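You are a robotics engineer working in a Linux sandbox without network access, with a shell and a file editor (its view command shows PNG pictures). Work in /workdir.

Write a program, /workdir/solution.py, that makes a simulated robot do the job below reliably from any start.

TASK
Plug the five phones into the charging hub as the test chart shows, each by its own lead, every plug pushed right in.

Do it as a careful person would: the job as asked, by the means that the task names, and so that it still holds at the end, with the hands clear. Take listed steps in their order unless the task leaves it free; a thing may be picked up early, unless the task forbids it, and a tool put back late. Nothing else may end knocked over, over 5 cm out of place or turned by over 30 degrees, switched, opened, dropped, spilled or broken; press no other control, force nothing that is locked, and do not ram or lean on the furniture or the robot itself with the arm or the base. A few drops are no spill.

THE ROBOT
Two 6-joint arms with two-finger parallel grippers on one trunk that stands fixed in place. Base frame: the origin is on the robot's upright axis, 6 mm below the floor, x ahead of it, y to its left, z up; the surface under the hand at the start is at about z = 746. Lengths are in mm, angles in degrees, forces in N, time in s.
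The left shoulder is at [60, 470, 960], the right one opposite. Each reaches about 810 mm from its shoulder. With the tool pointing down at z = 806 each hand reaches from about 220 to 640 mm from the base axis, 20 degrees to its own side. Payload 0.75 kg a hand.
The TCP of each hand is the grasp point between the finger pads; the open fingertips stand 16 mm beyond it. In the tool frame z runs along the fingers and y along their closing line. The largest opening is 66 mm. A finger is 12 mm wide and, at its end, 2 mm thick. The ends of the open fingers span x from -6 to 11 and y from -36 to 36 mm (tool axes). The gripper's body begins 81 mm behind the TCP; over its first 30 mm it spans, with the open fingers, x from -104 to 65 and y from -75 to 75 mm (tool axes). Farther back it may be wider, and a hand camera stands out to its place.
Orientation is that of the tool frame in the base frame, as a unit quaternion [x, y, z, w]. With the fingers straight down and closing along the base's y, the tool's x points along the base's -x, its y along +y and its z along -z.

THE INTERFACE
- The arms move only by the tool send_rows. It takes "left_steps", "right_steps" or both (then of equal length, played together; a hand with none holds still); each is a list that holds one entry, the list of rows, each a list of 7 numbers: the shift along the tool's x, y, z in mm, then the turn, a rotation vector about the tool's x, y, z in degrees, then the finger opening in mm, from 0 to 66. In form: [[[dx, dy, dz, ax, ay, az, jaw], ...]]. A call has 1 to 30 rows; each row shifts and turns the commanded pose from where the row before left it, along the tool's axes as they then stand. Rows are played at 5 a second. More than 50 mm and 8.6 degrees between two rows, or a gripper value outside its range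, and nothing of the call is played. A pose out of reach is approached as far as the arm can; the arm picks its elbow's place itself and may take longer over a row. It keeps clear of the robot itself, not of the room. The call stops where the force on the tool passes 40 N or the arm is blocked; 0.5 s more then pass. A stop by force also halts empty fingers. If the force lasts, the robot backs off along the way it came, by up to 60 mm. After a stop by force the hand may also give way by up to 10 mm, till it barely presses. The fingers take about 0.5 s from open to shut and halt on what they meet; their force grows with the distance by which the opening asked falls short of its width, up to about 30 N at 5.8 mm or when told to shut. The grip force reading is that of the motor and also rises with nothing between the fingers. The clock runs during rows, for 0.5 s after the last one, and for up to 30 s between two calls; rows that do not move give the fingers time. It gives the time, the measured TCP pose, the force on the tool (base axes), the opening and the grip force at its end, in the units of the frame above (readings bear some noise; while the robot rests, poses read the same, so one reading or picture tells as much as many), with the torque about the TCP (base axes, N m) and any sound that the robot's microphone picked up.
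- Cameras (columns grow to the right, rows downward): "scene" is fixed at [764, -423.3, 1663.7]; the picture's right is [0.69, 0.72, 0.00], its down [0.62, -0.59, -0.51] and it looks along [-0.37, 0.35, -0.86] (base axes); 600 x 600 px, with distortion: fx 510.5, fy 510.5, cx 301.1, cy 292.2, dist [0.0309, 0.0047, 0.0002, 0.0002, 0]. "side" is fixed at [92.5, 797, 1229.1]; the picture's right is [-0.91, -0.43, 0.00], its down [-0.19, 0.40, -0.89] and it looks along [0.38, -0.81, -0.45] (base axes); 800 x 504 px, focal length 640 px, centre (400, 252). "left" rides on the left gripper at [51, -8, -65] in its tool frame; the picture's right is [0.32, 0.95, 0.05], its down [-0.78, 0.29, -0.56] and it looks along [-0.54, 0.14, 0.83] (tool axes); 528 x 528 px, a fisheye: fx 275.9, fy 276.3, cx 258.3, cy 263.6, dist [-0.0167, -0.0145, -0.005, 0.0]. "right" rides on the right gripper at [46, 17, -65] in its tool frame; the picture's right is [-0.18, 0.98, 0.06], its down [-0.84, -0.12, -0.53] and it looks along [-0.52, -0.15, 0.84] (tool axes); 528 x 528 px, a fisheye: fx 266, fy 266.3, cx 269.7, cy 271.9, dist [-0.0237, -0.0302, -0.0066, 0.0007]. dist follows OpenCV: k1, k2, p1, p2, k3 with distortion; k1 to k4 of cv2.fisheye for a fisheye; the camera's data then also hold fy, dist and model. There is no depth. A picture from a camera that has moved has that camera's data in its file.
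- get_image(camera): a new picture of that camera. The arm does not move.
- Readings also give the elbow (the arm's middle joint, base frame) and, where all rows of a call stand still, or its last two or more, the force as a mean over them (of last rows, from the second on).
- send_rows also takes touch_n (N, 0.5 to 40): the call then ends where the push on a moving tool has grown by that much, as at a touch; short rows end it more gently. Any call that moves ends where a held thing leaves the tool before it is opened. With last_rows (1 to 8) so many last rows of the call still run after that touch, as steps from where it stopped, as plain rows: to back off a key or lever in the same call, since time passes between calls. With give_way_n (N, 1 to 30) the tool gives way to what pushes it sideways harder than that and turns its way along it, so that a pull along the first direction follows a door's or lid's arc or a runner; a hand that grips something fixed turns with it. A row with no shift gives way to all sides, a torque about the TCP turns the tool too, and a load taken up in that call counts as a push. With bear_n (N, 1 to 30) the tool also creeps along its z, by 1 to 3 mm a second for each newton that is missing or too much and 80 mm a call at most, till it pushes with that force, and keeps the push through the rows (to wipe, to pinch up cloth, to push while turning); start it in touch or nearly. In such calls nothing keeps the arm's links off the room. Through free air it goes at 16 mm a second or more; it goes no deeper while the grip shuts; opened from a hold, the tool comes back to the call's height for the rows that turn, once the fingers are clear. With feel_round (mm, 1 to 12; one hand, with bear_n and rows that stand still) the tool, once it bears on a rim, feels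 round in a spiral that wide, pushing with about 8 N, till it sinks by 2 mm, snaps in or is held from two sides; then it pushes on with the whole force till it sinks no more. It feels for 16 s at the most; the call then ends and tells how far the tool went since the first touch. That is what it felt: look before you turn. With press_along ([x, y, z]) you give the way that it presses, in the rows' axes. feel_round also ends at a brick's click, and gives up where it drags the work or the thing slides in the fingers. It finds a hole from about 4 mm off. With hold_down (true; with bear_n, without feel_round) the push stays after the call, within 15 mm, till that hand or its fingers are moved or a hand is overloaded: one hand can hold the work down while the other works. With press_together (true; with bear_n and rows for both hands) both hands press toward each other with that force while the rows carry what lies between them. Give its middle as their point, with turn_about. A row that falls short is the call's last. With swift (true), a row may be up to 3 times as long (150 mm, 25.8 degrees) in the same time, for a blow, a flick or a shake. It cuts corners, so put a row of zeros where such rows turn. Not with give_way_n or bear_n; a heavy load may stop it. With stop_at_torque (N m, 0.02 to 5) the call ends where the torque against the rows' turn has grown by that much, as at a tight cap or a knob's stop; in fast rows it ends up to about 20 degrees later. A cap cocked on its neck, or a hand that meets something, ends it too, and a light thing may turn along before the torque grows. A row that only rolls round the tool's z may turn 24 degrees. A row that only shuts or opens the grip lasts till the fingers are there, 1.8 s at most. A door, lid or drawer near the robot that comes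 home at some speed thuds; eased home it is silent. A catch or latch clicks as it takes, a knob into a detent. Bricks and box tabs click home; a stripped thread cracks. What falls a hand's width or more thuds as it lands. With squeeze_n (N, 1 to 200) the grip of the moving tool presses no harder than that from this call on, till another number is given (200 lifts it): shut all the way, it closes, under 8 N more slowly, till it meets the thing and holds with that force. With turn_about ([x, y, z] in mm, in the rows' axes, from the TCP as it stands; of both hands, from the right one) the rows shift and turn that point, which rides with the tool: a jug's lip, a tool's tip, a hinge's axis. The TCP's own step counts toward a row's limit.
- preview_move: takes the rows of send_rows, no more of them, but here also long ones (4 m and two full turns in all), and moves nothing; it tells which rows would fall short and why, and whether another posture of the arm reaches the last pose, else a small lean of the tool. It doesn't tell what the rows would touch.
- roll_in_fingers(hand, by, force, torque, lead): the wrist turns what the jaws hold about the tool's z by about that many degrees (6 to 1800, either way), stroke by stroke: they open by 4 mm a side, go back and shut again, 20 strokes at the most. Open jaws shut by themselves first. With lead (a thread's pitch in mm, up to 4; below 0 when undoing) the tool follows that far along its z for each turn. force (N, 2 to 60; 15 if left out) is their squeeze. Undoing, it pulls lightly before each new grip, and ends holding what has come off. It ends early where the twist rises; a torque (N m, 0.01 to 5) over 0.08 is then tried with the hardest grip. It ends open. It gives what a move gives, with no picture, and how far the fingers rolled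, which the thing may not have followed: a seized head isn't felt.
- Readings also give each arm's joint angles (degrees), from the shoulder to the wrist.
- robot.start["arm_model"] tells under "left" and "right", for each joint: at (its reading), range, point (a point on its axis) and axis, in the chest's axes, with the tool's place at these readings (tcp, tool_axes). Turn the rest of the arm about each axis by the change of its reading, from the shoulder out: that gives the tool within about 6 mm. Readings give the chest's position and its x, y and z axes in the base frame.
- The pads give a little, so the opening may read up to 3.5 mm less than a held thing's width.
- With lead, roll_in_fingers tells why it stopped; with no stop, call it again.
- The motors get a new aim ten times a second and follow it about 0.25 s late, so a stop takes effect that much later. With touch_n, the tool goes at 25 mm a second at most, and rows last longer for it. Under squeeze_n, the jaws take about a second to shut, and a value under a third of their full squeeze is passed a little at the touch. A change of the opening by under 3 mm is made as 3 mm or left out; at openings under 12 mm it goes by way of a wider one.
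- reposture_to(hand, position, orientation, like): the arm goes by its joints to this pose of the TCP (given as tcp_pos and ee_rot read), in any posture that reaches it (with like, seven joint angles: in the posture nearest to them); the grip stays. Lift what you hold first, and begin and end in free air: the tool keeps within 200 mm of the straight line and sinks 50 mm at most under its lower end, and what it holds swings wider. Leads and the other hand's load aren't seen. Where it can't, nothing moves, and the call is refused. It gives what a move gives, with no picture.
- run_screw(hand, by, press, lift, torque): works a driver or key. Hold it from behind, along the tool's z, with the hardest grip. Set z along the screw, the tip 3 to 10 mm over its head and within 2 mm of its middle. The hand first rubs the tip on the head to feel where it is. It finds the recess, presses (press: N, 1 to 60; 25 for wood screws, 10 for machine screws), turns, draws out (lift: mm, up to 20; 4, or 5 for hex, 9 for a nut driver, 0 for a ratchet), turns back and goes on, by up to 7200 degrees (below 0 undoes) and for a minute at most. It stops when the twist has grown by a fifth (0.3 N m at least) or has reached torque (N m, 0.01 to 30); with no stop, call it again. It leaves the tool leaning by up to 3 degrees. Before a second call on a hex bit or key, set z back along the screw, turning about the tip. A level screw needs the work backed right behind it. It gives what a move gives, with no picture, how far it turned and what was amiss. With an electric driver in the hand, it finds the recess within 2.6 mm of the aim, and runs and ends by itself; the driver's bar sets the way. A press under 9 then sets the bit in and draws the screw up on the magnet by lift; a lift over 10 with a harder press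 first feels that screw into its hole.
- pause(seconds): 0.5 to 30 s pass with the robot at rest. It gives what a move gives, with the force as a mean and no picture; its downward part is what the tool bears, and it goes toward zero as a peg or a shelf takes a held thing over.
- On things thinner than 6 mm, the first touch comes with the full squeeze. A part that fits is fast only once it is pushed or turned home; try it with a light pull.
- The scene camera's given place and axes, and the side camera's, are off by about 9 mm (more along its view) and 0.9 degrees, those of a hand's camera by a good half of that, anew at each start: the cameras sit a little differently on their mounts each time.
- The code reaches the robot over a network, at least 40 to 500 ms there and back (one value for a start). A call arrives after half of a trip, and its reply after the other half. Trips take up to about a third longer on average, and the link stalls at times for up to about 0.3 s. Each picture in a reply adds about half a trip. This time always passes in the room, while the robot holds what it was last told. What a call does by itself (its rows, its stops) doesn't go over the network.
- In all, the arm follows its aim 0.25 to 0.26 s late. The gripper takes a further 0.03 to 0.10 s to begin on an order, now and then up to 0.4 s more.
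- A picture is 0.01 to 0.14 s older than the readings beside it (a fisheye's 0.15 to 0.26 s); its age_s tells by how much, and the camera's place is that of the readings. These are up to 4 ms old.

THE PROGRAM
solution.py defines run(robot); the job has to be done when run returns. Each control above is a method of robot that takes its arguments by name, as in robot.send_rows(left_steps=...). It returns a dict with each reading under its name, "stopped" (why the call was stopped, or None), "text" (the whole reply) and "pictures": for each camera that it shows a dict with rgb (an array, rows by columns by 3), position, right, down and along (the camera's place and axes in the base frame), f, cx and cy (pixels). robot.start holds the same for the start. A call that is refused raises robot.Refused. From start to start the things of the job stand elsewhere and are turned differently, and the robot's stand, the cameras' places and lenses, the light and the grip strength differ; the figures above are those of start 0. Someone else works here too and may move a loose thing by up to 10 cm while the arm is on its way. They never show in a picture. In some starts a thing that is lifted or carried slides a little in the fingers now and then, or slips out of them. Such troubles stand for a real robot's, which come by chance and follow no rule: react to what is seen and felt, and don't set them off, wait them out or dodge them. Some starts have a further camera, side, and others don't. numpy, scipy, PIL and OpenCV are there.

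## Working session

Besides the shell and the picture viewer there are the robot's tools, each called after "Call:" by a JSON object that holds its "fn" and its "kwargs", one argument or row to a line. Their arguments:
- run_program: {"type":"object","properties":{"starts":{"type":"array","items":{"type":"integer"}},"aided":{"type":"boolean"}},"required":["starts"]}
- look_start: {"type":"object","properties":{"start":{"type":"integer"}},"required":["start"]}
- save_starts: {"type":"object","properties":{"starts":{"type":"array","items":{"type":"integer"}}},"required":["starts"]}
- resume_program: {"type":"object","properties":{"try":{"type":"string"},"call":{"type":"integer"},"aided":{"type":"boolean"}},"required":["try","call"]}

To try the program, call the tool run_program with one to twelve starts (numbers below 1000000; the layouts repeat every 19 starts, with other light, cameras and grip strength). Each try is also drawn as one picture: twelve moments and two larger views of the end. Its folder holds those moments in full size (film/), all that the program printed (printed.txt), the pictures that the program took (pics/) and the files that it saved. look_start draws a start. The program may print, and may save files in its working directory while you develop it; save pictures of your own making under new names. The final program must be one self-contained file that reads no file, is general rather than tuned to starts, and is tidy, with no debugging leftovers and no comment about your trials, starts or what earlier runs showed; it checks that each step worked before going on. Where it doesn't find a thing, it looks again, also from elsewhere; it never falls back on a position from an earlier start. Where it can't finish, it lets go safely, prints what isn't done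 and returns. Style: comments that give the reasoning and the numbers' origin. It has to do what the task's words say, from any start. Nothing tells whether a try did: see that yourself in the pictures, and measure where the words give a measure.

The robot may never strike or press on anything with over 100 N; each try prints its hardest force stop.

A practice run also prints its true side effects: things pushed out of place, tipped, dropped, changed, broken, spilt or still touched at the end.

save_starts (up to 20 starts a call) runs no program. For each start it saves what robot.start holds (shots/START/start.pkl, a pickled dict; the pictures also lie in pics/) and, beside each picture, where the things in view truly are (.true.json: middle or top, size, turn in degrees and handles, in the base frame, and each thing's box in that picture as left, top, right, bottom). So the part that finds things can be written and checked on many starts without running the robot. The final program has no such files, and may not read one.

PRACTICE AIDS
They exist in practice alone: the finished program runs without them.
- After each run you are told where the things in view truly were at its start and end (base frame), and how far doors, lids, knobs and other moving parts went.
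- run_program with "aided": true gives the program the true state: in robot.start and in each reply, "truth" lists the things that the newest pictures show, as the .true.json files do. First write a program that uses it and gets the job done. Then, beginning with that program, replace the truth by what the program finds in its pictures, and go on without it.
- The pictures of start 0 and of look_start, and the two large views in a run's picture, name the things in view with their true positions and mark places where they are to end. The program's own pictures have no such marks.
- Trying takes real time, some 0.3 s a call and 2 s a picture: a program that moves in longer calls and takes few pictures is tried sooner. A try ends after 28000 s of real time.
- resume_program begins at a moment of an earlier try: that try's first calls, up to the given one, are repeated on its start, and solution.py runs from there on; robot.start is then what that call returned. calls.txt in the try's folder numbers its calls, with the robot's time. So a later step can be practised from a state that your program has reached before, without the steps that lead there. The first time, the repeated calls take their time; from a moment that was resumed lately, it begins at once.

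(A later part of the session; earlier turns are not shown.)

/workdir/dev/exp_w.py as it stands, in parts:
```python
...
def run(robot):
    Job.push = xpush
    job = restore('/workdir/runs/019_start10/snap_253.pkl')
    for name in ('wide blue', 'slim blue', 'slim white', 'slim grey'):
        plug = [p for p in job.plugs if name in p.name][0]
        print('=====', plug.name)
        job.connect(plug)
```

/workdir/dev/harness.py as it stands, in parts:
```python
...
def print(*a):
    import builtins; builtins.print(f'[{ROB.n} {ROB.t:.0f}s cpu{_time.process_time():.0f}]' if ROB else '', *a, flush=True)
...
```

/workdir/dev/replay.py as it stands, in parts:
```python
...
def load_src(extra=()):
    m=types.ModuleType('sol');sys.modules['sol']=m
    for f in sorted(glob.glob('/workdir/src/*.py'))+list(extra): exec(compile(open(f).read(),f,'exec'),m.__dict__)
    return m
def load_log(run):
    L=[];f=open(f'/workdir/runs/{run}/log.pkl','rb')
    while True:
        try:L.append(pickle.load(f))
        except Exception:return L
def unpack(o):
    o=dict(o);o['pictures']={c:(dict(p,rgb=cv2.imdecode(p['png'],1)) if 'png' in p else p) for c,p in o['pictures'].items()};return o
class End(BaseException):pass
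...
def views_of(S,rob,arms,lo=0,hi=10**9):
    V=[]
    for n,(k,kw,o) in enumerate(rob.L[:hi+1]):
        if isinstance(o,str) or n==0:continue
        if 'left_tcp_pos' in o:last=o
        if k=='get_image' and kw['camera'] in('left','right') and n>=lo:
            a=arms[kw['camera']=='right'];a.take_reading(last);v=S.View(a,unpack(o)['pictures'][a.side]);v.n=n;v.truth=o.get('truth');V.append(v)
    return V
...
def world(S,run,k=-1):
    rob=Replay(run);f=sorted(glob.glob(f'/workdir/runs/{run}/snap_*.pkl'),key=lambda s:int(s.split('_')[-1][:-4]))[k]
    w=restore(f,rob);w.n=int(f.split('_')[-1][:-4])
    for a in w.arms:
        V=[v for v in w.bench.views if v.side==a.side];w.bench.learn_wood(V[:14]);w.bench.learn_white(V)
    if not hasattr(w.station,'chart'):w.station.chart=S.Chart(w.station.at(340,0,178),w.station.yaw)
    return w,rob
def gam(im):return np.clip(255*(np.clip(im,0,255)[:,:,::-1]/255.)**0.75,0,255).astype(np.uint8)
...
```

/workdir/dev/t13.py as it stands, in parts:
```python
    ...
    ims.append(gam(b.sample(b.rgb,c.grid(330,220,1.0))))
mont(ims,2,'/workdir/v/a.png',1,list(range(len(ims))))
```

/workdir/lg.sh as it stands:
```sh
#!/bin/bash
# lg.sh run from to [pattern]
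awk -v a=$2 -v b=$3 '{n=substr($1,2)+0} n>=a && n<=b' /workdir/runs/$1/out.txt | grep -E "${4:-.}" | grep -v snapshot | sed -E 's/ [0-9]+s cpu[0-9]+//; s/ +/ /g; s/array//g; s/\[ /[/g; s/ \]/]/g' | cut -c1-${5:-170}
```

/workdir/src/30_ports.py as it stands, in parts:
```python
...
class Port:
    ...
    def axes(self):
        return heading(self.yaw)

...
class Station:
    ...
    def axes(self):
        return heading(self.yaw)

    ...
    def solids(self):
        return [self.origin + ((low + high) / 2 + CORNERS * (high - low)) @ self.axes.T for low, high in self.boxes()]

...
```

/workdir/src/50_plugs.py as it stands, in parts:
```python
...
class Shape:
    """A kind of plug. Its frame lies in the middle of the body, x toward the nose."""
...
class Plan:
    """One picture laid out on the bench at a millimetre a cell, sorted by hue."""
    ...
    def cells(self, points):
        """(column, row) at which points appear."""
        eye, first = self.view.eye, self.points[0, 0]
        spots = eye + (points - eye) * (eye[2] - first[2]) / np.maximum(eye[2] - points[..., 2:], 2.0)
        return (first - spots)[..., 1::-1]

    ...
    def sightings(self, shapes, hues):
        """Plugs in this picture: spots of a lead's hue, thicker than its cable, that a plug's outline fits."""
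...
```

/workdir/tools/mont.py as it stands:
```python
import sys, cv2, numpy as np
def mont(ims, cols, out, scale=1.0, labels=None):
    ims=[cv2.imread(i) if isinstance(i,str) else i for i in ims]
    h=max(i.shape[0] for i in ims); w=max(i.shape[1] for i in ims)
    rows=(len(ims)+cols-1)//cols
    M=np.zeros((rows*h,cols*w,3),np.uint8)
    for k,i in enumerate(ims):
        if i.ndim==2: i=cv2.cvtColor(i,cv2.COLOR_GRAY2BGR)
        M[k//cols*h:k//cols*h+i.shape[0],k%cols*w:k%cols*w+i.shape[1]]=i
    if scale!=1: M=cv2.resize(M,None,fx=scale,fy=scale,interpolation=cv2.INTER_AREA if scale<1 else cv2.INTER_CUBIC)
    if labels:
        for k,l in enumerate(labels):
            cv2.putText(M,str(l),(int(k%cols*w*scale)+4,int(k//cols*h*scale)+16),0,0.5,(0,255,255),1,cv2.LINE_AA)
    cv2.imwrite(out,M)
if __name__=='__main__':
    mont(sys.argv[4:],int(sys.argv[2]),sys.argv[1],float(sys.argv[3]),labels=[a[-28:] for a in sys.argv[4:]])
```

```bash
cd /workdir; ./lg.sh 020_start10 0 1000 "xp|====|fit|ROBOT|Trace|Trouble"
```

```text
[0] ===== the wide blue plug
[13] fit [3.86, 3.85, 3.85, 3.87] [0.86 0.36 -0.33] [0.51 -1.78 0.46]
[22] xp 0 [1.49 0.63 0.71] [-1.43 -0.28 0.13] [0.05 -0. 0.01] [0. -0.01 0.25]
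[23] xp 3 [2.21 0.56 0.94] [-1.86 2.82 -1.1] [-0.03 0.15 -0.01] [-0.13 -0.1 0.35]
[24] xp 6 [3.44 0.26 0.9] [-5.19 1.15 -1.17] [-0.01 0.07 0.] [-0.48 -0.06 0.29]
[25] xp 10 [4.88 0.26 1.16] [-6.26 6.74 -3.57] [-0.14 0.26 -0.02] [-0.21 -0.17 0.29]
[26] xp 13 [6.17 -0.01 1.09] [-12.75 0.16 0.05] [-0.05 0.31 -0.05] [-0.36 -0.27 0.43]
[27] xp d5 [6.39 0.11 0.97] [-14.09 0.1 2.19] [-0.01 0.11 -0.07] [-0.44 -0.23 0.29]
[28] xp d4 [6.39 0.11 0.96] [-13.09 2.29 1.4] [-0.12 0.28 -0.21] [-0.45 -0.23 0.27]
[29] xp d3 [6.41 0.03 0.97] [-11.68 4.93 0.01] [-0.1 0.31 -0.08] [-0.54 -0.06 0.41]
[30] xp d2 [6.52 0.01 0.87] [-14.32 3.2 2.51] [-0.04 0.26 -0.04] [-0.41 -0.06 0.29]
[31] ROBOT: ['heard: snap']
[31] xp d1 [9.75 -0.07 1.02] [-5.75 12.04 -1.13] [-0.05 0.13 0.] [-0.06 -0.78 0.62]
[32] xp end [10.63 -0.1 1.07] [-15.66 0.38 -1.17] [0.01 0.13 -0.05] [-0.08 -0.48 0.56]
[35] ===== the slim blue plug
[50] fit [2.48, 2.51, 2.6, 2.37] [0.34 0.42 -0.15] [0.18 -5.49 -1.27]
[53] xp 0 [1.2 0.2 -0.61] [0.83 1.07 0.93] [-0.01 0.02 -0.03] [-0.04 -0.12 0.06]
[54] xp 3 [2.49 -0.08 -0.28] [0.81 3.42 0.12] [0. 0.19 0.01] [-0.08 -0.23 0.41]
[55] xp 6 [2.97 -0.3 -0.29] [-1.23 4.58 0.46] [-0.05 0.15 -0.02] [-0.02 -0.22 0.43]
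[56] xp 10 [3.9 -0.4 -0.24] [-7.28 1.77 -0.39] [0.01 0.1 0.03] [-0.04 -0.35 0.62]
[57] xp 13 [4.55 -0.74 -0.46] [-12.05 2.44 -0.42] [0.03 0.24 0.11] [-0.13 -0.33 0.51]
[58] xp d5 [6.43 -0.67 0.31] [-6. 6.62 0.14] [-0.07 0.39 -0.12] [0.37 -0.46 0.03]
[59] xp d4 [6.99 -0.58 0.18] [-8.43 4.56 0.05] [-0.12 0.43 0.03] [-0.03 -0.42 0.41]
[60] ROBOT: ['heard: snap']
[60] xp d3 [8.14 -0.42 -0.4] [-12.56 2.21 -0.25] [0.06 0.24 0.07] [-0.17 -0.48 0.6]
[61] xp end [8.51 -0.47 -0.42] [-15.35 0.51 0.6] [0.01 0.26 -0.02] [-0.21 -0.44 0.58]
[64] ===== the slim white plug
[84] fit [-0.15, -0.23, -0.08, -0.01] [-3.7 3.14 -3.62] [-5.54 -6.67 5.17]
[93] xp 0 [-1.2 -1.44 -1.3] [-2.54 0.22 0.53] [-0. -0.02 -0.03] [-0.18 0.46 0.04]
[94] xp 3 [-1.22 -1.55 -1.42] [-4.93 -0.04 0.41] [0.05 0.12 -0.02] [-0.01 0.56 -0.16]
[95] xp 6 [-1.14 -1.67 -1.55] [-9.92 0.2 1.54] [0.15 0.28 0.03] [0.09 0.65 -0.25]
[96] xp 10 [-1.15 -1.86 -1.56] [-12.55 -0.44 0.07] [0.15 0.39 0.03] [0.11 0.63 -0.27]
[97] xp 13 [-1.07 -1.98 -1.65] [-16.45 -1.12 0.85] [0.04 0.37 0.] [0.11 0.62 -0.28]
[98] xp d5 [-0.94 -2.04 -1.73] [-19.61 2.29 4.69] [0.07 0.14 -0.07] [0.43 0.59 -0.8]
[99] xp d4 [-0.97 -2.07 -1.64] [-17.43 -1.09 1.07] [0.22 0.47 0.05] [0.2 0.55 -0.35]
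[100] xp d3 [-1. -2.11 -1.65] [-17.27 -0.74 2.13] [0.03 0.35 0.08] [0.08 0.53 -0.06]
[101] xp d2 [-0.93 -2.15 -1.62] [-17.29 0.58 3.44] [0.18 0.31 -0.05] [0.42 0.56 -0.82]
[102] xp d1 [-0.97 -2.05 -1.73] [-17.59 -0.63 1.84] [0.02 0.31 -0.02] [0.15 0.49 -0.25]
[103] xp 17 [-0.98 -2.27 -1.83] [-18.91 -2.63 2.32] [0.13 0.5 0.11] [0.18 0.5 -0.36]
[104] xp d5 [-0.98 -2.37 -1.81] [-21.87 -1.68 2.17] [0.14 0.54 0.08] [0.19 0.43 -0.37]
[105] xp d4 [-0.87 -2.27 -1.81] [-21.99 -0.51 1.79] [0.03 0.42 0.01] [0.2 0.44 -0.35]
[106] xp d3 [-0.86 -2.32 -1.82] [-21.99 0.35 1.34] [-0.02 0.35 -0.02] [0.35 0.47 -0.65]
[107] xp d2 [-0.63 -2.05 -2.82] [-21.8 1.7 2.37] [0.11 0.26 -0.02] [0.49 0.51 -0.85]
[108] xp d1 [-0.62 -2.08 -2.91] [-18.86 -1.85 1.38] [0.25 0.38 0.08] [0.44 0.53 -0.88]
[109] xp 21 [-0.65 -2.36 -2.91] [-23.07 -0.82 -0.24] [0.05 0.55 0.07] [0.39 0.51 -0.8]
[110] xp d5 [-0.4 -2.37 -2.79] [-24.46 0.63 0.78] [0.17 0.4 -0.05] [0.73 0.5 -1.43]
[111] xp d4 [-0.34 -2.36 -2.78] [-25.32 -1.17 2.09] [0.03 0.47 0.] [0.25 0.4 -0.59]
[112] xp d3 [-0.34 -2.37 -2.88] [-25.29 -0.48 1.82] [-0.01 0.52 -0.02] [0.33 0.42 -0.71]
[113] xp d2 [-0.33 -2.26 -2.88] [-25.22 -0.07 3.6] [0.11 0.38 -0.03] [0.37 0.4 -0.72]
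[114] xp d1 [-0.34 -2.5 -2.87] [-25.11 1.14 1.97] [0.03 0.51 0.04] [0.32 0.4 -0.76]
[117] fit [0.06, 0.37, 0.05, 0.64] [-0.61 1.87 -2.89] [-0.8 23.43 0.69]
[120] xp 0 [1.1 -0.94 -0.83] [0.3 -0.39 0.64] [-0.01 0.03 0.] [0.2 0.02 -0.1]
[121] xp 3 [4.27 0.25 0.09] [-0. -0.69 0.32] [-0.03 0.12 -0.04] [0.26 -0.22 -0.39]
[122] xp 6 [7.93 2.56 1.25] [-2.4 -0.58 0.52] [-0.09 0.07 -0.02] [0.18 -0.46 0.14]
[123] xp 10 [8.2 1.98 0.97] [-11.83 0.7 5.48] [-0.01 0.08 0.02] [0.38 -0.3 -0.26]
[124] xp 13 [8.28 1.51 0.97] [-14.41 -0.76 4.75] [-0.05 0.17 0.02] [0.28 -0.32 -0.32]
[125] xp d5 [26.66 17.83 7.38] [0.4 -1.06 0.36] [-0.01 0.1 0.01] [0.55 -1.4 1.33]
[126] xp d4 [44.37 36.28 10.05] [1.79 -3.02 -1.99] [-0. 0.08 0.] [0.9 -1.28 1.62]
[127] xp d3 [58.17 51.61 8.33] [2.41 -3.53 -2.73] [-0.09 0.09 -0.02] [0.65 -0.51 1.37]
[128] xp d2 [70.94 62.96 11.29] [2.32 -3.73 -2.04] [-0.1 0.07 0.01] [0.44 -0.92 0.97]
[129] xp d1 [83.13 77.15 13.69] [3.15 -3.19 -2.06] [-0.06 0.06 -0.13] [0.98 -0.91 0.94]
[130] xp 17 [93.62 91.59 13.76] [-0.24 -3.95 -3.23] [-0.03 -0.01 0.14] [0.55 -0.66 1.06]
[131] xp d5 [109.91 111.13 19.65] [1.73 -1.79 -0.54] [-0.03 0.07 -0.08] [1.15 -1.33 1.1]
[132] xp d4 [123.99 130.79 23.54] [1.98 -2.19 -1.44] [0.01 0.05 -0.03] [1.12 -1.13 1.25]
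[133] xp d3 [136.77 148.76 27.95] [2.46 -2.48 -1.63] [-0.11 0.11 -0.05] [0.94 -1.19 1.08]
[134] xp d2 [148.86 157.95 35.35] [2.42 -4.47 -1.66] [-0.08 0.12 -0.05] [0.63 -1.47 0.24]
[135] xp d1 [155.83 154.82 41.85] [-2.79 -4.62 -1.13] [-0.11 0.06 -0.06] [-0.69 -1.42 -0.12]
[136] xp 21 [161.37 149.45 47.5] [-8.12 -5.98 -2.45] [-0.05 0.1 -0.01] [-1.03 -1.32 -0.51]
[137] xp d5 [166.54 140.23 53.58] [-6.69 -7.43 -2.51] [-0.03 0.15 0.03] [0.16 -1.45 -1.93]
[138] xp d4 [170.82 132.05 58.61] [-6.61 -7.15 -3.35] [-0.08 0.11 -0.06] [0.15 -1.3 -1.63]
[139] xp d3 [175.16 127.07 63.09] [-8.49 -5.09 -2.83] [-0.1 0.05 -0.07] [-0.02 -1.16 -1.13]
[140] xp d2 [181.15 125.08 65.23] [-3.71 -5.26 -3.18] [-0.05 0.14 -0.01] [0.22 -0.97 -1.21]
[141] xp d1 [186.22 116.04 72.88] [-6.86 -4.88 -2.97] [-0.12 0.12 -0.01] [0.13 -1.46 -1.97]
[145] fit [0.78, 0.86, 0.26, 1.39] [-7.95 -0.11 1.68] [-0.98 16.31 -3.1]
[145] Traceback (most recent call last):
 raise Trouble(f"{plug.name} has shifted in the fingers")
sol.Trouble: the slim white plug has shifted in the fingers
```

```bash
cd /workdir && ./lg.sh 020_start10 64 84; ./lg.sh 019_start10 486 521 "spot|pick|shut|fit"; cat > dev/pics.py <<'E'
# usage: pics.py cols scale crop run n n n run n n ...
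from replay import *
cols,sc,crop=int(sys.argv[1]),float(sys.argv[2]),int(sys.argv[3])
ims=[];lab=[]
for a in sys.argv[4:]:
    if 'start' in a:L=load_log(a);run=a;continue
    ns=[int(a)] if '-' not in a else [n for n in range(int(a.split('-')[0]),min(len(L),int(a.split('-')[1])+1)) if L[n][0]=='get_image']
    for n in ns:
        k,kw,o=L[n];p=unpack(o)['pictures'][kw['camera']];im=p['rgb'][:,:,::-1].copy()
        if kw['camera'] in('left','right'):
            im=cv2.rotate(im,cv2.ROTATE_180);im=im[264-crop:264+crop,264-crop:264+crop]
        ims.append(np.clip(255*(im/255.)**0.75,0,255).astype(np.uint8));lab.append(f'{run.replace("start","")}:{n}')
mont(ims,cols,'/workdir/v/a.png',sc,lab)
E
cd dev; python3 pics.py 4 1.2 130 020_start10 64-84 019_start10 495 497 502 300 292
```

```text
[64] ===== the slim white plug
[68] spot the slim white plug [('slim', 0.52, 0.77, ([393.9, 197.1]), 52)]
[70] spot the slim white plug [('slim', 0.69, 0.92, ([409.2, 204.4]), 34)]
[72] spot the slim white plug [('slim', 0.64, 0.93, ([407.8, 203.3]), 32)]
[74] pick left gaps 3.0 6.0 hue 0.9243434 1.0 q [52. 32. 105. -46. 51. 116.]
[75] above [-0.03 -1.05 12.09]
[77] above [-0.88 1.66 10.78]
[79] above [0.17 -0.3 12.28]
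[80] down [0.11 -0.92 0.44] [-3.1 1. 3.6]
[81] shut [0.02 -1.83 0.38] 11.1 12.122816899178524
[84] fit [-0.15, -0.23, -0.08, -0.01] [-3.7 3.14 -3.62] [-5.54 -6.67 5.17]
[490] spot the slim white plug []
[492] spot the slim white plug [('slim', 0.69, 0.91, ([408.3, 204.3]), 39)]
[494] spot the slim white plug [('slim', 0.68, 0.91, ([407. , 203.3]), 39)]
[496] pick left gaps 3.0 6.0 hue 0.9621443 1.0 q [52. 34. 102. -43. 55. 119.]
[499] shut [0.54 -1.75 0.4] 11.1 12.122816899178524
[502] fit [-0.2, -0.23, -0.13, -0.25] [-4.4 1.3 -0.15] [-1.79 -22.82 -0.53]
[510] spot the slim white plug [('slim', 0.72, 1.09, ([453.7, 267.7]), 29)]
[512] pick left gaps 3.0 6.0 hue 0.97547376 1.0 q [41. 30. 110. -52. 42. 109.]
[517] shut [2.69 -2.68 1.14] 11.1 12.122816899178524
[520] fit [2.01, 2.37, 1.5, 1.99] [-0.03 0.54 2.27] [3.34 8.39 0.07]Traceback (most recent call last):
  File "/workdir/dev/pics.py", line 9, in <module>
    k,kw,o=L[n];p=unpack(o)['pictures'][kw['camera']];im=p['rgb'][:,:,::-1].copy()
                                        ~~^^^^^^^^^^
KeyError: 'camera'
```

View /workdir/v/a.png

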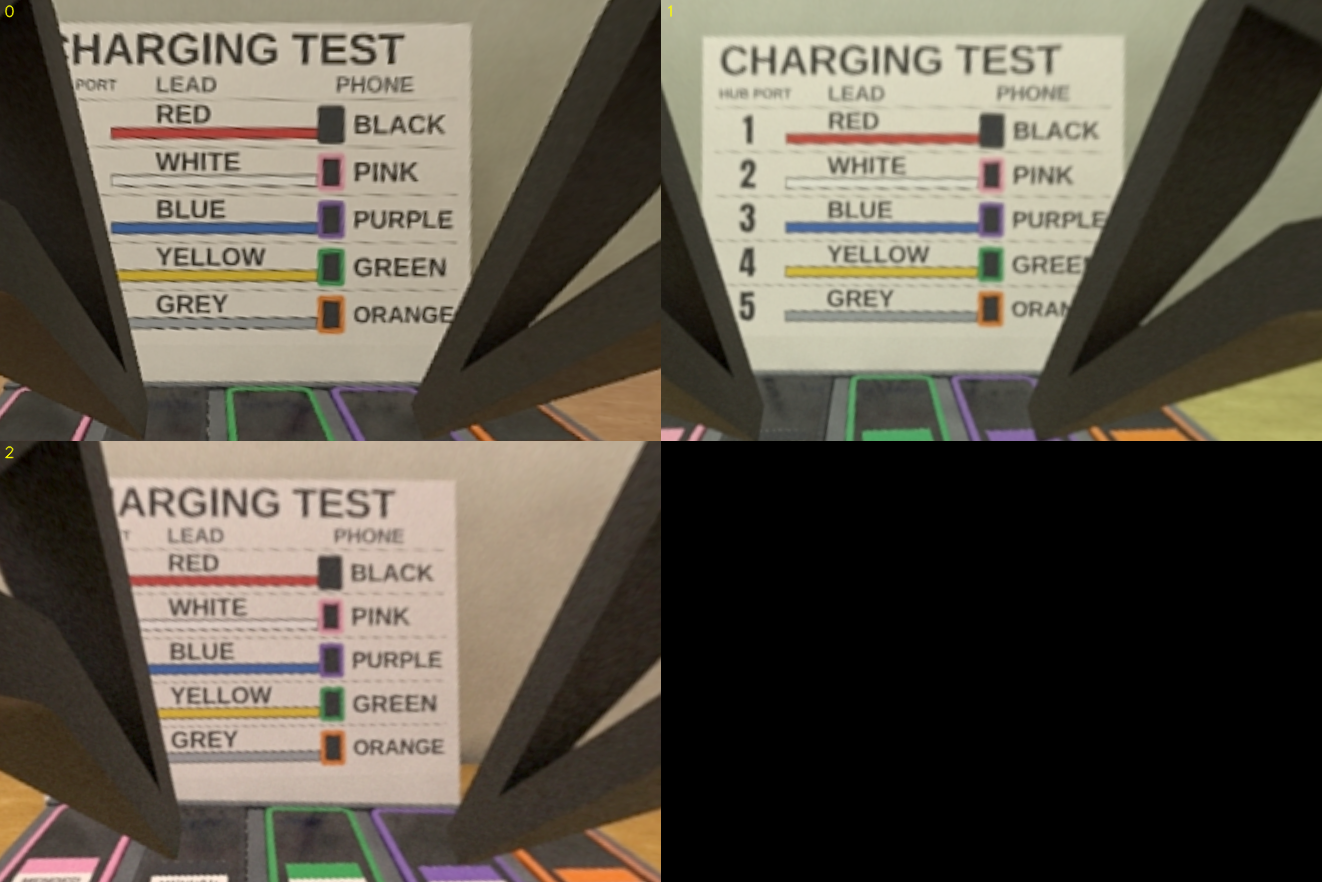

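```bash
cd /workdir/dev; python3 pics.py 4 1.2 130 020_start10 68-84 019_start10 502 520 300 && echo ok
```

```text
ok
```

View /workdir/v/a.png

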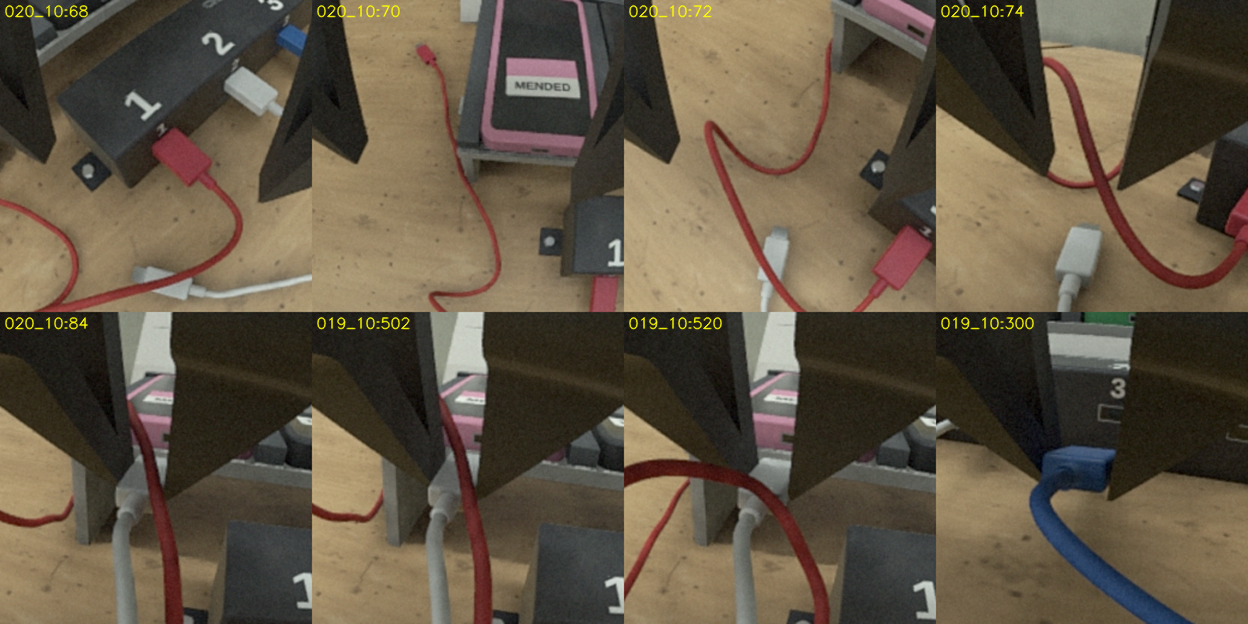

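```bash
cd /workdir; ./lg.sh 019_start10 325 373 "spot.*\[\(" ; ./lg.sh 019_start10 580 622 "spot.*\[\("; ./lg.sh 019_start10 712 760 "spot.*\[\("; echo; ./lg.sh 019_start2 250 318 "spot.*\[\(|fetch|pick|shut"; cd dev; python3 - <<'E'
from replay import *
for run,ns in(('019_start10',[(111,157),(580,600),(712,730)]),('019_start2',[(250,290)])):
    L=load_log(run)
    for a,b in ns:print([n for n in range(a,b) if L[n][0]=='get_image'])
E
```

```text
[361] spot the wide yellow plug [('slim', 0.66, 0.77, ([400. , 546.9]), -63)]
[367] spot the wide yellow plug [('slim', 0.64, 0.8, ([373.3, 448.6]), -83)]
[584] spot the slim red plug [('slim', 0.52, 1.45, ([622.8, 318.1]), 28)]
[586] spot the slim red plug [('slim', 0.53, 1.34, ([621.7, 318.3]), 30)]
[588] spot the slim red plug [('slim', 0.6, 1.16, ([624. , 316.4]), 26)]
[590] spot the slim red plug [('slim', 0.55, 1.19, ([622.4, 317.4]), 25)]
[594] spot the slim red plug [('slim', 0.51, 1.13, ([625.1, 318.6]), 29)]
[730] spot the wide yellow plug [('slim', 0.61, 0.75, ([408.7, 358.7]), 72)]
[738] spot the wide yellow plug [('slim', 0.57, 0.75, ([410.5, 357.6]), 66)]
[746] spot the wide yellow plug [('slim', 0.5, 0.78, ([409.6, 359.2]), 69)]

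[255] spot the wide yellow plug [('slim', 0.71, 1.0, ([426. , 387.8]), 35), ('wide', 0.78, 0.99, ([331.5, 442.9]), 54)]
[257] fetch the wide yellow plug [330. 0. 744.71] -25.0 tool z [0.5 0. -0.87]
[259] pick left gaps 6.0 6.0 hue 0.9977414 1.0 q [30. 12. 145. -65. 34. 137.]
[262] shut [0.55 -0. -0.08] 15.5 16.40430846831354
[271] spot the wide yellow plug [('slim', 0.73, 1.11, ([332.2, -4.9]), -62)]
[273] spot the wide yellow plug [('slim', 0.73, 1.13, ([332.7, -4.6]), -61)]
[282] spot the wide yellow plug [('slim', 0.74, 0.99, ([415.6, 342.4]), 59)]
[292] spot the wide yellow plug [('slim', 0.72, 0.99, ([415.3, 343.2]), 59)]
[300] spot the wide yellow plug [('slim', 0.75, 0.99, ([416.6, 343.4]), 60)]
[318] spot the wide yellow plug [('wide', 0.5, 0.2, ([646.4, 656.7]), -163)]
[112, 115, 118, 121, 123, 126, 128, 131, 134, 137, 140, 143, 146, 149, 151, 154]
[584, 586, 588, 590, 592, 594, 596, 598]
[714, 716, 720, 723, 725, 728]
[255, 257, 259, 271, 273, 277, 280, 282, 285, 287]
```

```bash
cd /workdir/dev; python3 pics.py 4 1.4 110 019_start10 361 367 730 588 590 019_start2 255 271 273 && echo ok
```

```text
ok
```

View /workdir/v/a.png

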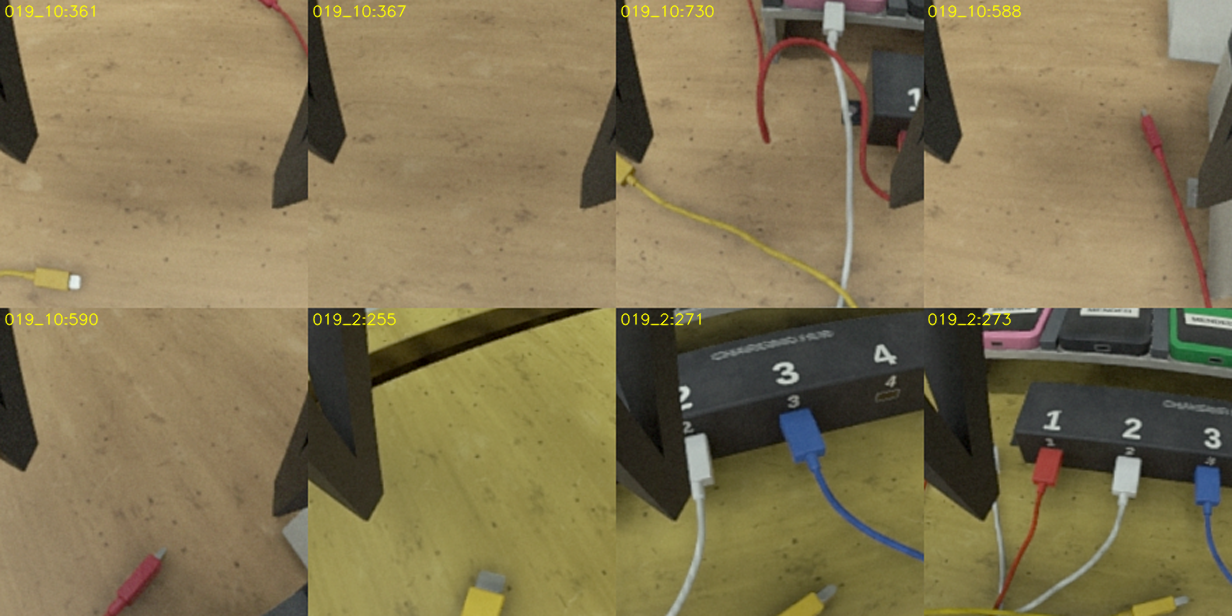

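```bash
cd /workdir; for r in 10 2; do ./lg.sh 019_start$r 0 900 "=====|fit|shut" | awk '/=====/{n=$4" "$5} /shut/{w=$(NF-1)} /fit/{print n, w, $0}'; done; cat dev/t14.py; cd dev; cat > t21.py <<'E'
from replay import *
S=load_src()
for run in sys.argv[1:]:
    w,rob=world(S,run,0);st=w.station;shapes=[S.Shape(st.hub),S.Shape(st.phones)];C={}
    for v in w.bench.views[:28]:
        pl=S.Plan(v,np.r_[(v.eye+200*v.axes[:,2])[:2],w.bench.z+4],200,st.solids())
        for o in pl.sightings(shapes,['red','blue','yellow','white']):
            if o.fit>0.62:
                c,r=pl.cells(o.centre+3.5*S.UP).round().astype(int);C.setdefault(o.hue+v.side[0],[]).append(np.median(pl.rgb[r-2:r+3,c-2:c+3],(0,1))/v.lens.white)
    print(run,[a.lens.wood/a.lens.white for a in w.arms],{k:np.median(c,0).round(2).tolist() for k,c in C.items() if len(c)>4})
E
python3 t21.py 019_start10 019_start2 018_start4 018_start6 018_start8
```

```text
wide red 15.4 [170] fit [3.36, 3.48, 3.48, 3.47] [0.96 0.58 0.33] [-0.29 -0.24 1.38]
wide grey 15.4 [196] fit [3.58, 3.56, 3.56, 3.56] [0.18 0.4 -0.06] [0.08 0.17 -0.13]
wide white 15.4 [235] fit [3.65, 3.66, 3.65, 3.65] [0.18 0.58 0.78] [0.36 -2.45 -0.63]
wide blue 15.4 [265] fit [4.01, 4.02, 4.02, 4.04] [1.42 0.36 0.11] [0.4 -2.64 0.17]
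wide blue 15.7 [300] fit [0.43, 3.11, 0.33, 3.04] [3.93 1.43 2.3] [-1.97 14.75 0.53]
slim yellow 11.1 [435] fit [2.05, 2.05, 2.05, 2.05] [-0.7 0.31 0.81] [0.24 -1.66 -0.76]
slim blue 11.1 [469] fit [1.84, 1.84, 1.84, 0.15] [-1.08 0.44 0.16] [0.46 0.13 -0.11]
slim white 11.1 [502] fit [-0.2, -0.23, -0.13, -0.25] [-4.4 1.3 -0.15] [-1.79 -22.82 -0.53]
slim white 11.1 [520] fit [2.01, 2.37, 1.5, 1.99] [-0.03 0.54 2.27] [3.34 8.39 0.07]
slim grey 11.1 [561] fit [1.79, 1.96, 1.9, 0.88] [-1.09 0.29 1.17] [-0.49 2.15 -0.93]
wide blue 15.4 [686] fit [3.44, 3.44, 3.44, 3.44] [0.24 0.56 -0.16] [-0.26 -0.03 0.14]
wide blue 17.0 [850] fit [2.91, 2.9, 2.61, 2.58] [1.29 0.65 2.08] [-11.71 -0.51 -0.26]
wide red 15.5 [118] fit [3.54, 3.46, 3.46, 3.47] [1.52 0.14 -0.75] [0.27 -0.7 0.44]
wide grey 15.5 [166] fit [3.45, 3.26, 3.26, 3.32] [-0.59 0.16 0.12] [-0.65 -0.46 -0.27]
wide white 15.5 [200] fit [4.24, 4.07, 4.2, 4.03] [-0.35 -0.16 1.16] [-0.14 5.34 0.06]
wide blue 15.5 [230] fit [3.3, 3.3, 3.3, 3.3] [-0.03 0.02 -0.47] [-0.99 -0.1 -1.29]
slim yellow 11.2 [382] fit [3.11, 3.0, 3.08, 3.0] [-0.12 0. 0.18] [-0.98 -0.72 0.31]
slim blue 11.2 [408] fit [1.69, 1.66, 1.66, 1.6] [-0.4 0.76 1.47] [-2.71 -0.88 0.19]
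slim white 11.2 [502] fit [4.06, 4.06, 4.06, 4.08] [-0.59 -0.17 0.3] [-1.48 -0.96 0.18]
slim grey 11.2 [540] fit [2.23, 2.17, 1.75, -10.24] [0.28 0.34 0.65] [-0.14 -1.99 -0.2]
slim red 11.2 [575] fit [3.12, 3.12, 3.14, 3.13] [2.04 0.05 0.36] [-0.41 -2.82 0.17]
from replay import *
import time
S=load_src();ims=[]
for run in sys.argv[1:]:
    w,rob=world(S,run);st=w.station;V=views_of(S,rob,w.arms,w.n+1)[3:]
    shapes=[S.Shape(st.hub),S.Shape(st.phones)]
    T={t['name']:t for t in rob.start['truth'] if 'plug' in t['name']}
    R={};t0=time.time();bad=[]
    for i,v in enumerate(w.bench.views[:28:2]+V):
        pl=S.Plan(v,st,v.eye+v.axes[:,2]*200,200);F=pl.sightings(shapes,['red','blue','yellow','white'])
        for f in F:
            n=min(T,key=lambda n:np.linalg.norm((T[n]['centre']-f.centre)[:2]));d=(f.centre-T[n]['centre'])@S.heading(np.radians(T[n]['yaw']+90))
            dy=np.degrees(S.wrap(f.yaw-np.radians(T[n]['yaw']+90)))
            ok=np.hypot(*d[:2])<14 and S.HUES[n.split()[1]]==f.hue
            if ok and f.shape.kind==n.split()[0] and abs(dy)<20:R.setdefault(n,[]).append([f.fit,*d[:2],dy,f.shade])
            else:bad.append((round(f.fit,2),n if ok else f.hue,f.shape.kind,round(dy),round(f.distance),round(float(f.shade),1)))
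    print(run,(time.time()-t0)/i)
    for k in sorted(R,key=str):a=np.array(R[k]);print(k,len(a),'fit',np.percentile(a[:,0],[0,50,100]),'shade %.2f'%np.median(a[:,-1]),'sd',a[:,1:].std(0))
    print(len(bad),sorted(bad)[::-1][:8])
019_start10 [array([0.76, 0.62, 0.45]), array([0.73, 0.59, 0.43])] {'whitel': [0.91, 0.93, 0.95], 'redl': [0.71, 0.22, 0.27], 'bluer': [0.22, 0.38, 0.66], 'whiter': [0.53, 0.57, 0.61]}
019_start2 [array([0.7 , 0.63, 0.3 ]), array([0.65, 0.57, 0.29])] {'redl': [0.81, 0.25, 0.21], 'whitel': [0.99, 1.01, 1.02], 'yellowl': [0.94, 0.82, 0.24], 'bluer': [0.23, 0.39, 0.72]}
018_start4 [array([0.74, 0.58, 0.42]), array([0.72, 0.54, 0.37])] {'whitel': [1.06, 1.08, 1.08], 'yellowl': [0.98, 0.82, 0.21], 'redl': [0.85, 0.25, 0.24], 'bluer': [0.21, 0.38, 0.73], 'whiter': [0.57, 0.59, 0.6]}
018_start6 [array([0.74, 0.71, 0.41]), array([0.72, 0.71, 0.41])] {'redl': [0.89, 0.23, 0.26], 'whitel': [1.09, 1.11, 1.11], 'bluer': [0.24, 0.41, 0.78], 'whiter': [0.6, 0.64, 0.66]}
018_start8 [array([0.83, 0.62, 0.26]), array([0.78, 0.59, 0.29])] {'redl': [0.94, 0.25, 0.24], 'yellowl': [1.08, 0.9, 0.16], 'whitel': [1.08, 1.1, 1.11], 'bluer': [0.27, 0.44, 0.81], 'whiter': [0.57, 0.59, 0.62]}
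```

```bash
cd /workdir/dev; cat > t22.py <<'E'
from replay import *
S=load_src();ims=[];lab=[]
for run,cases in (('019_start10',[(361,'yellow',400,547),(730,'yellow',409,359),(588,'red',624,316),(160,'red',607,387),(257,'blue',475,-197),(220,'white',396,248)]),('019_start2',[(271,'yellow',332,-5),(255,'yellow',331,443)])):
    w,rob=world(S,run,0)
    for n,hue,x,y in cases:
        v=views_of(S,rob,w.arms,n,n)[0];pl=S.Plan(v,np.array([x,y,w.bench.z+4]),0,w.station.solids())
        s=np.s_[15:-15,15:-15]
        ims+= [gam(pl.rgb[s]),np.repeat((pl.maps[hue][s]*255).astype(np.uint8)[...,None],3,2)];lab+=[n,'']
        print(n,pl.rgb[46:49,46:49].mean((0,1))/v.lens.white,v.lens.wood/v.lens.white,round(np.linalg.norm(v.eye-[x,y,w.bench.z])))
mont(ims,8,'/workdir/v/a.png',2.4,lab)
E
python3 t22.py
```

```text
361 [0.93 0.78 0.31] [0.76 0.62 0.45] 297
730 [0.85 0.71 0.28] [0.76 0.62 0.45] 284
588 [0.56 0.18 0.22] [0.76 0.62 0.45] 258
160 [0.66 0.27 0.33] [0.76 0.62 0.45] 168
257 [0.2  0.33 0.56] [0.73 0.59 0.43] 169
220 [0.89 0.91 0.91] [0.76 0.62 0.45] 169
271 [0.79 0.66 0.18] [0.7  0.63 0.3 ] 170
255 [0.98 0.85 0.27] [0.7  0.63 0.3 ] 170
```

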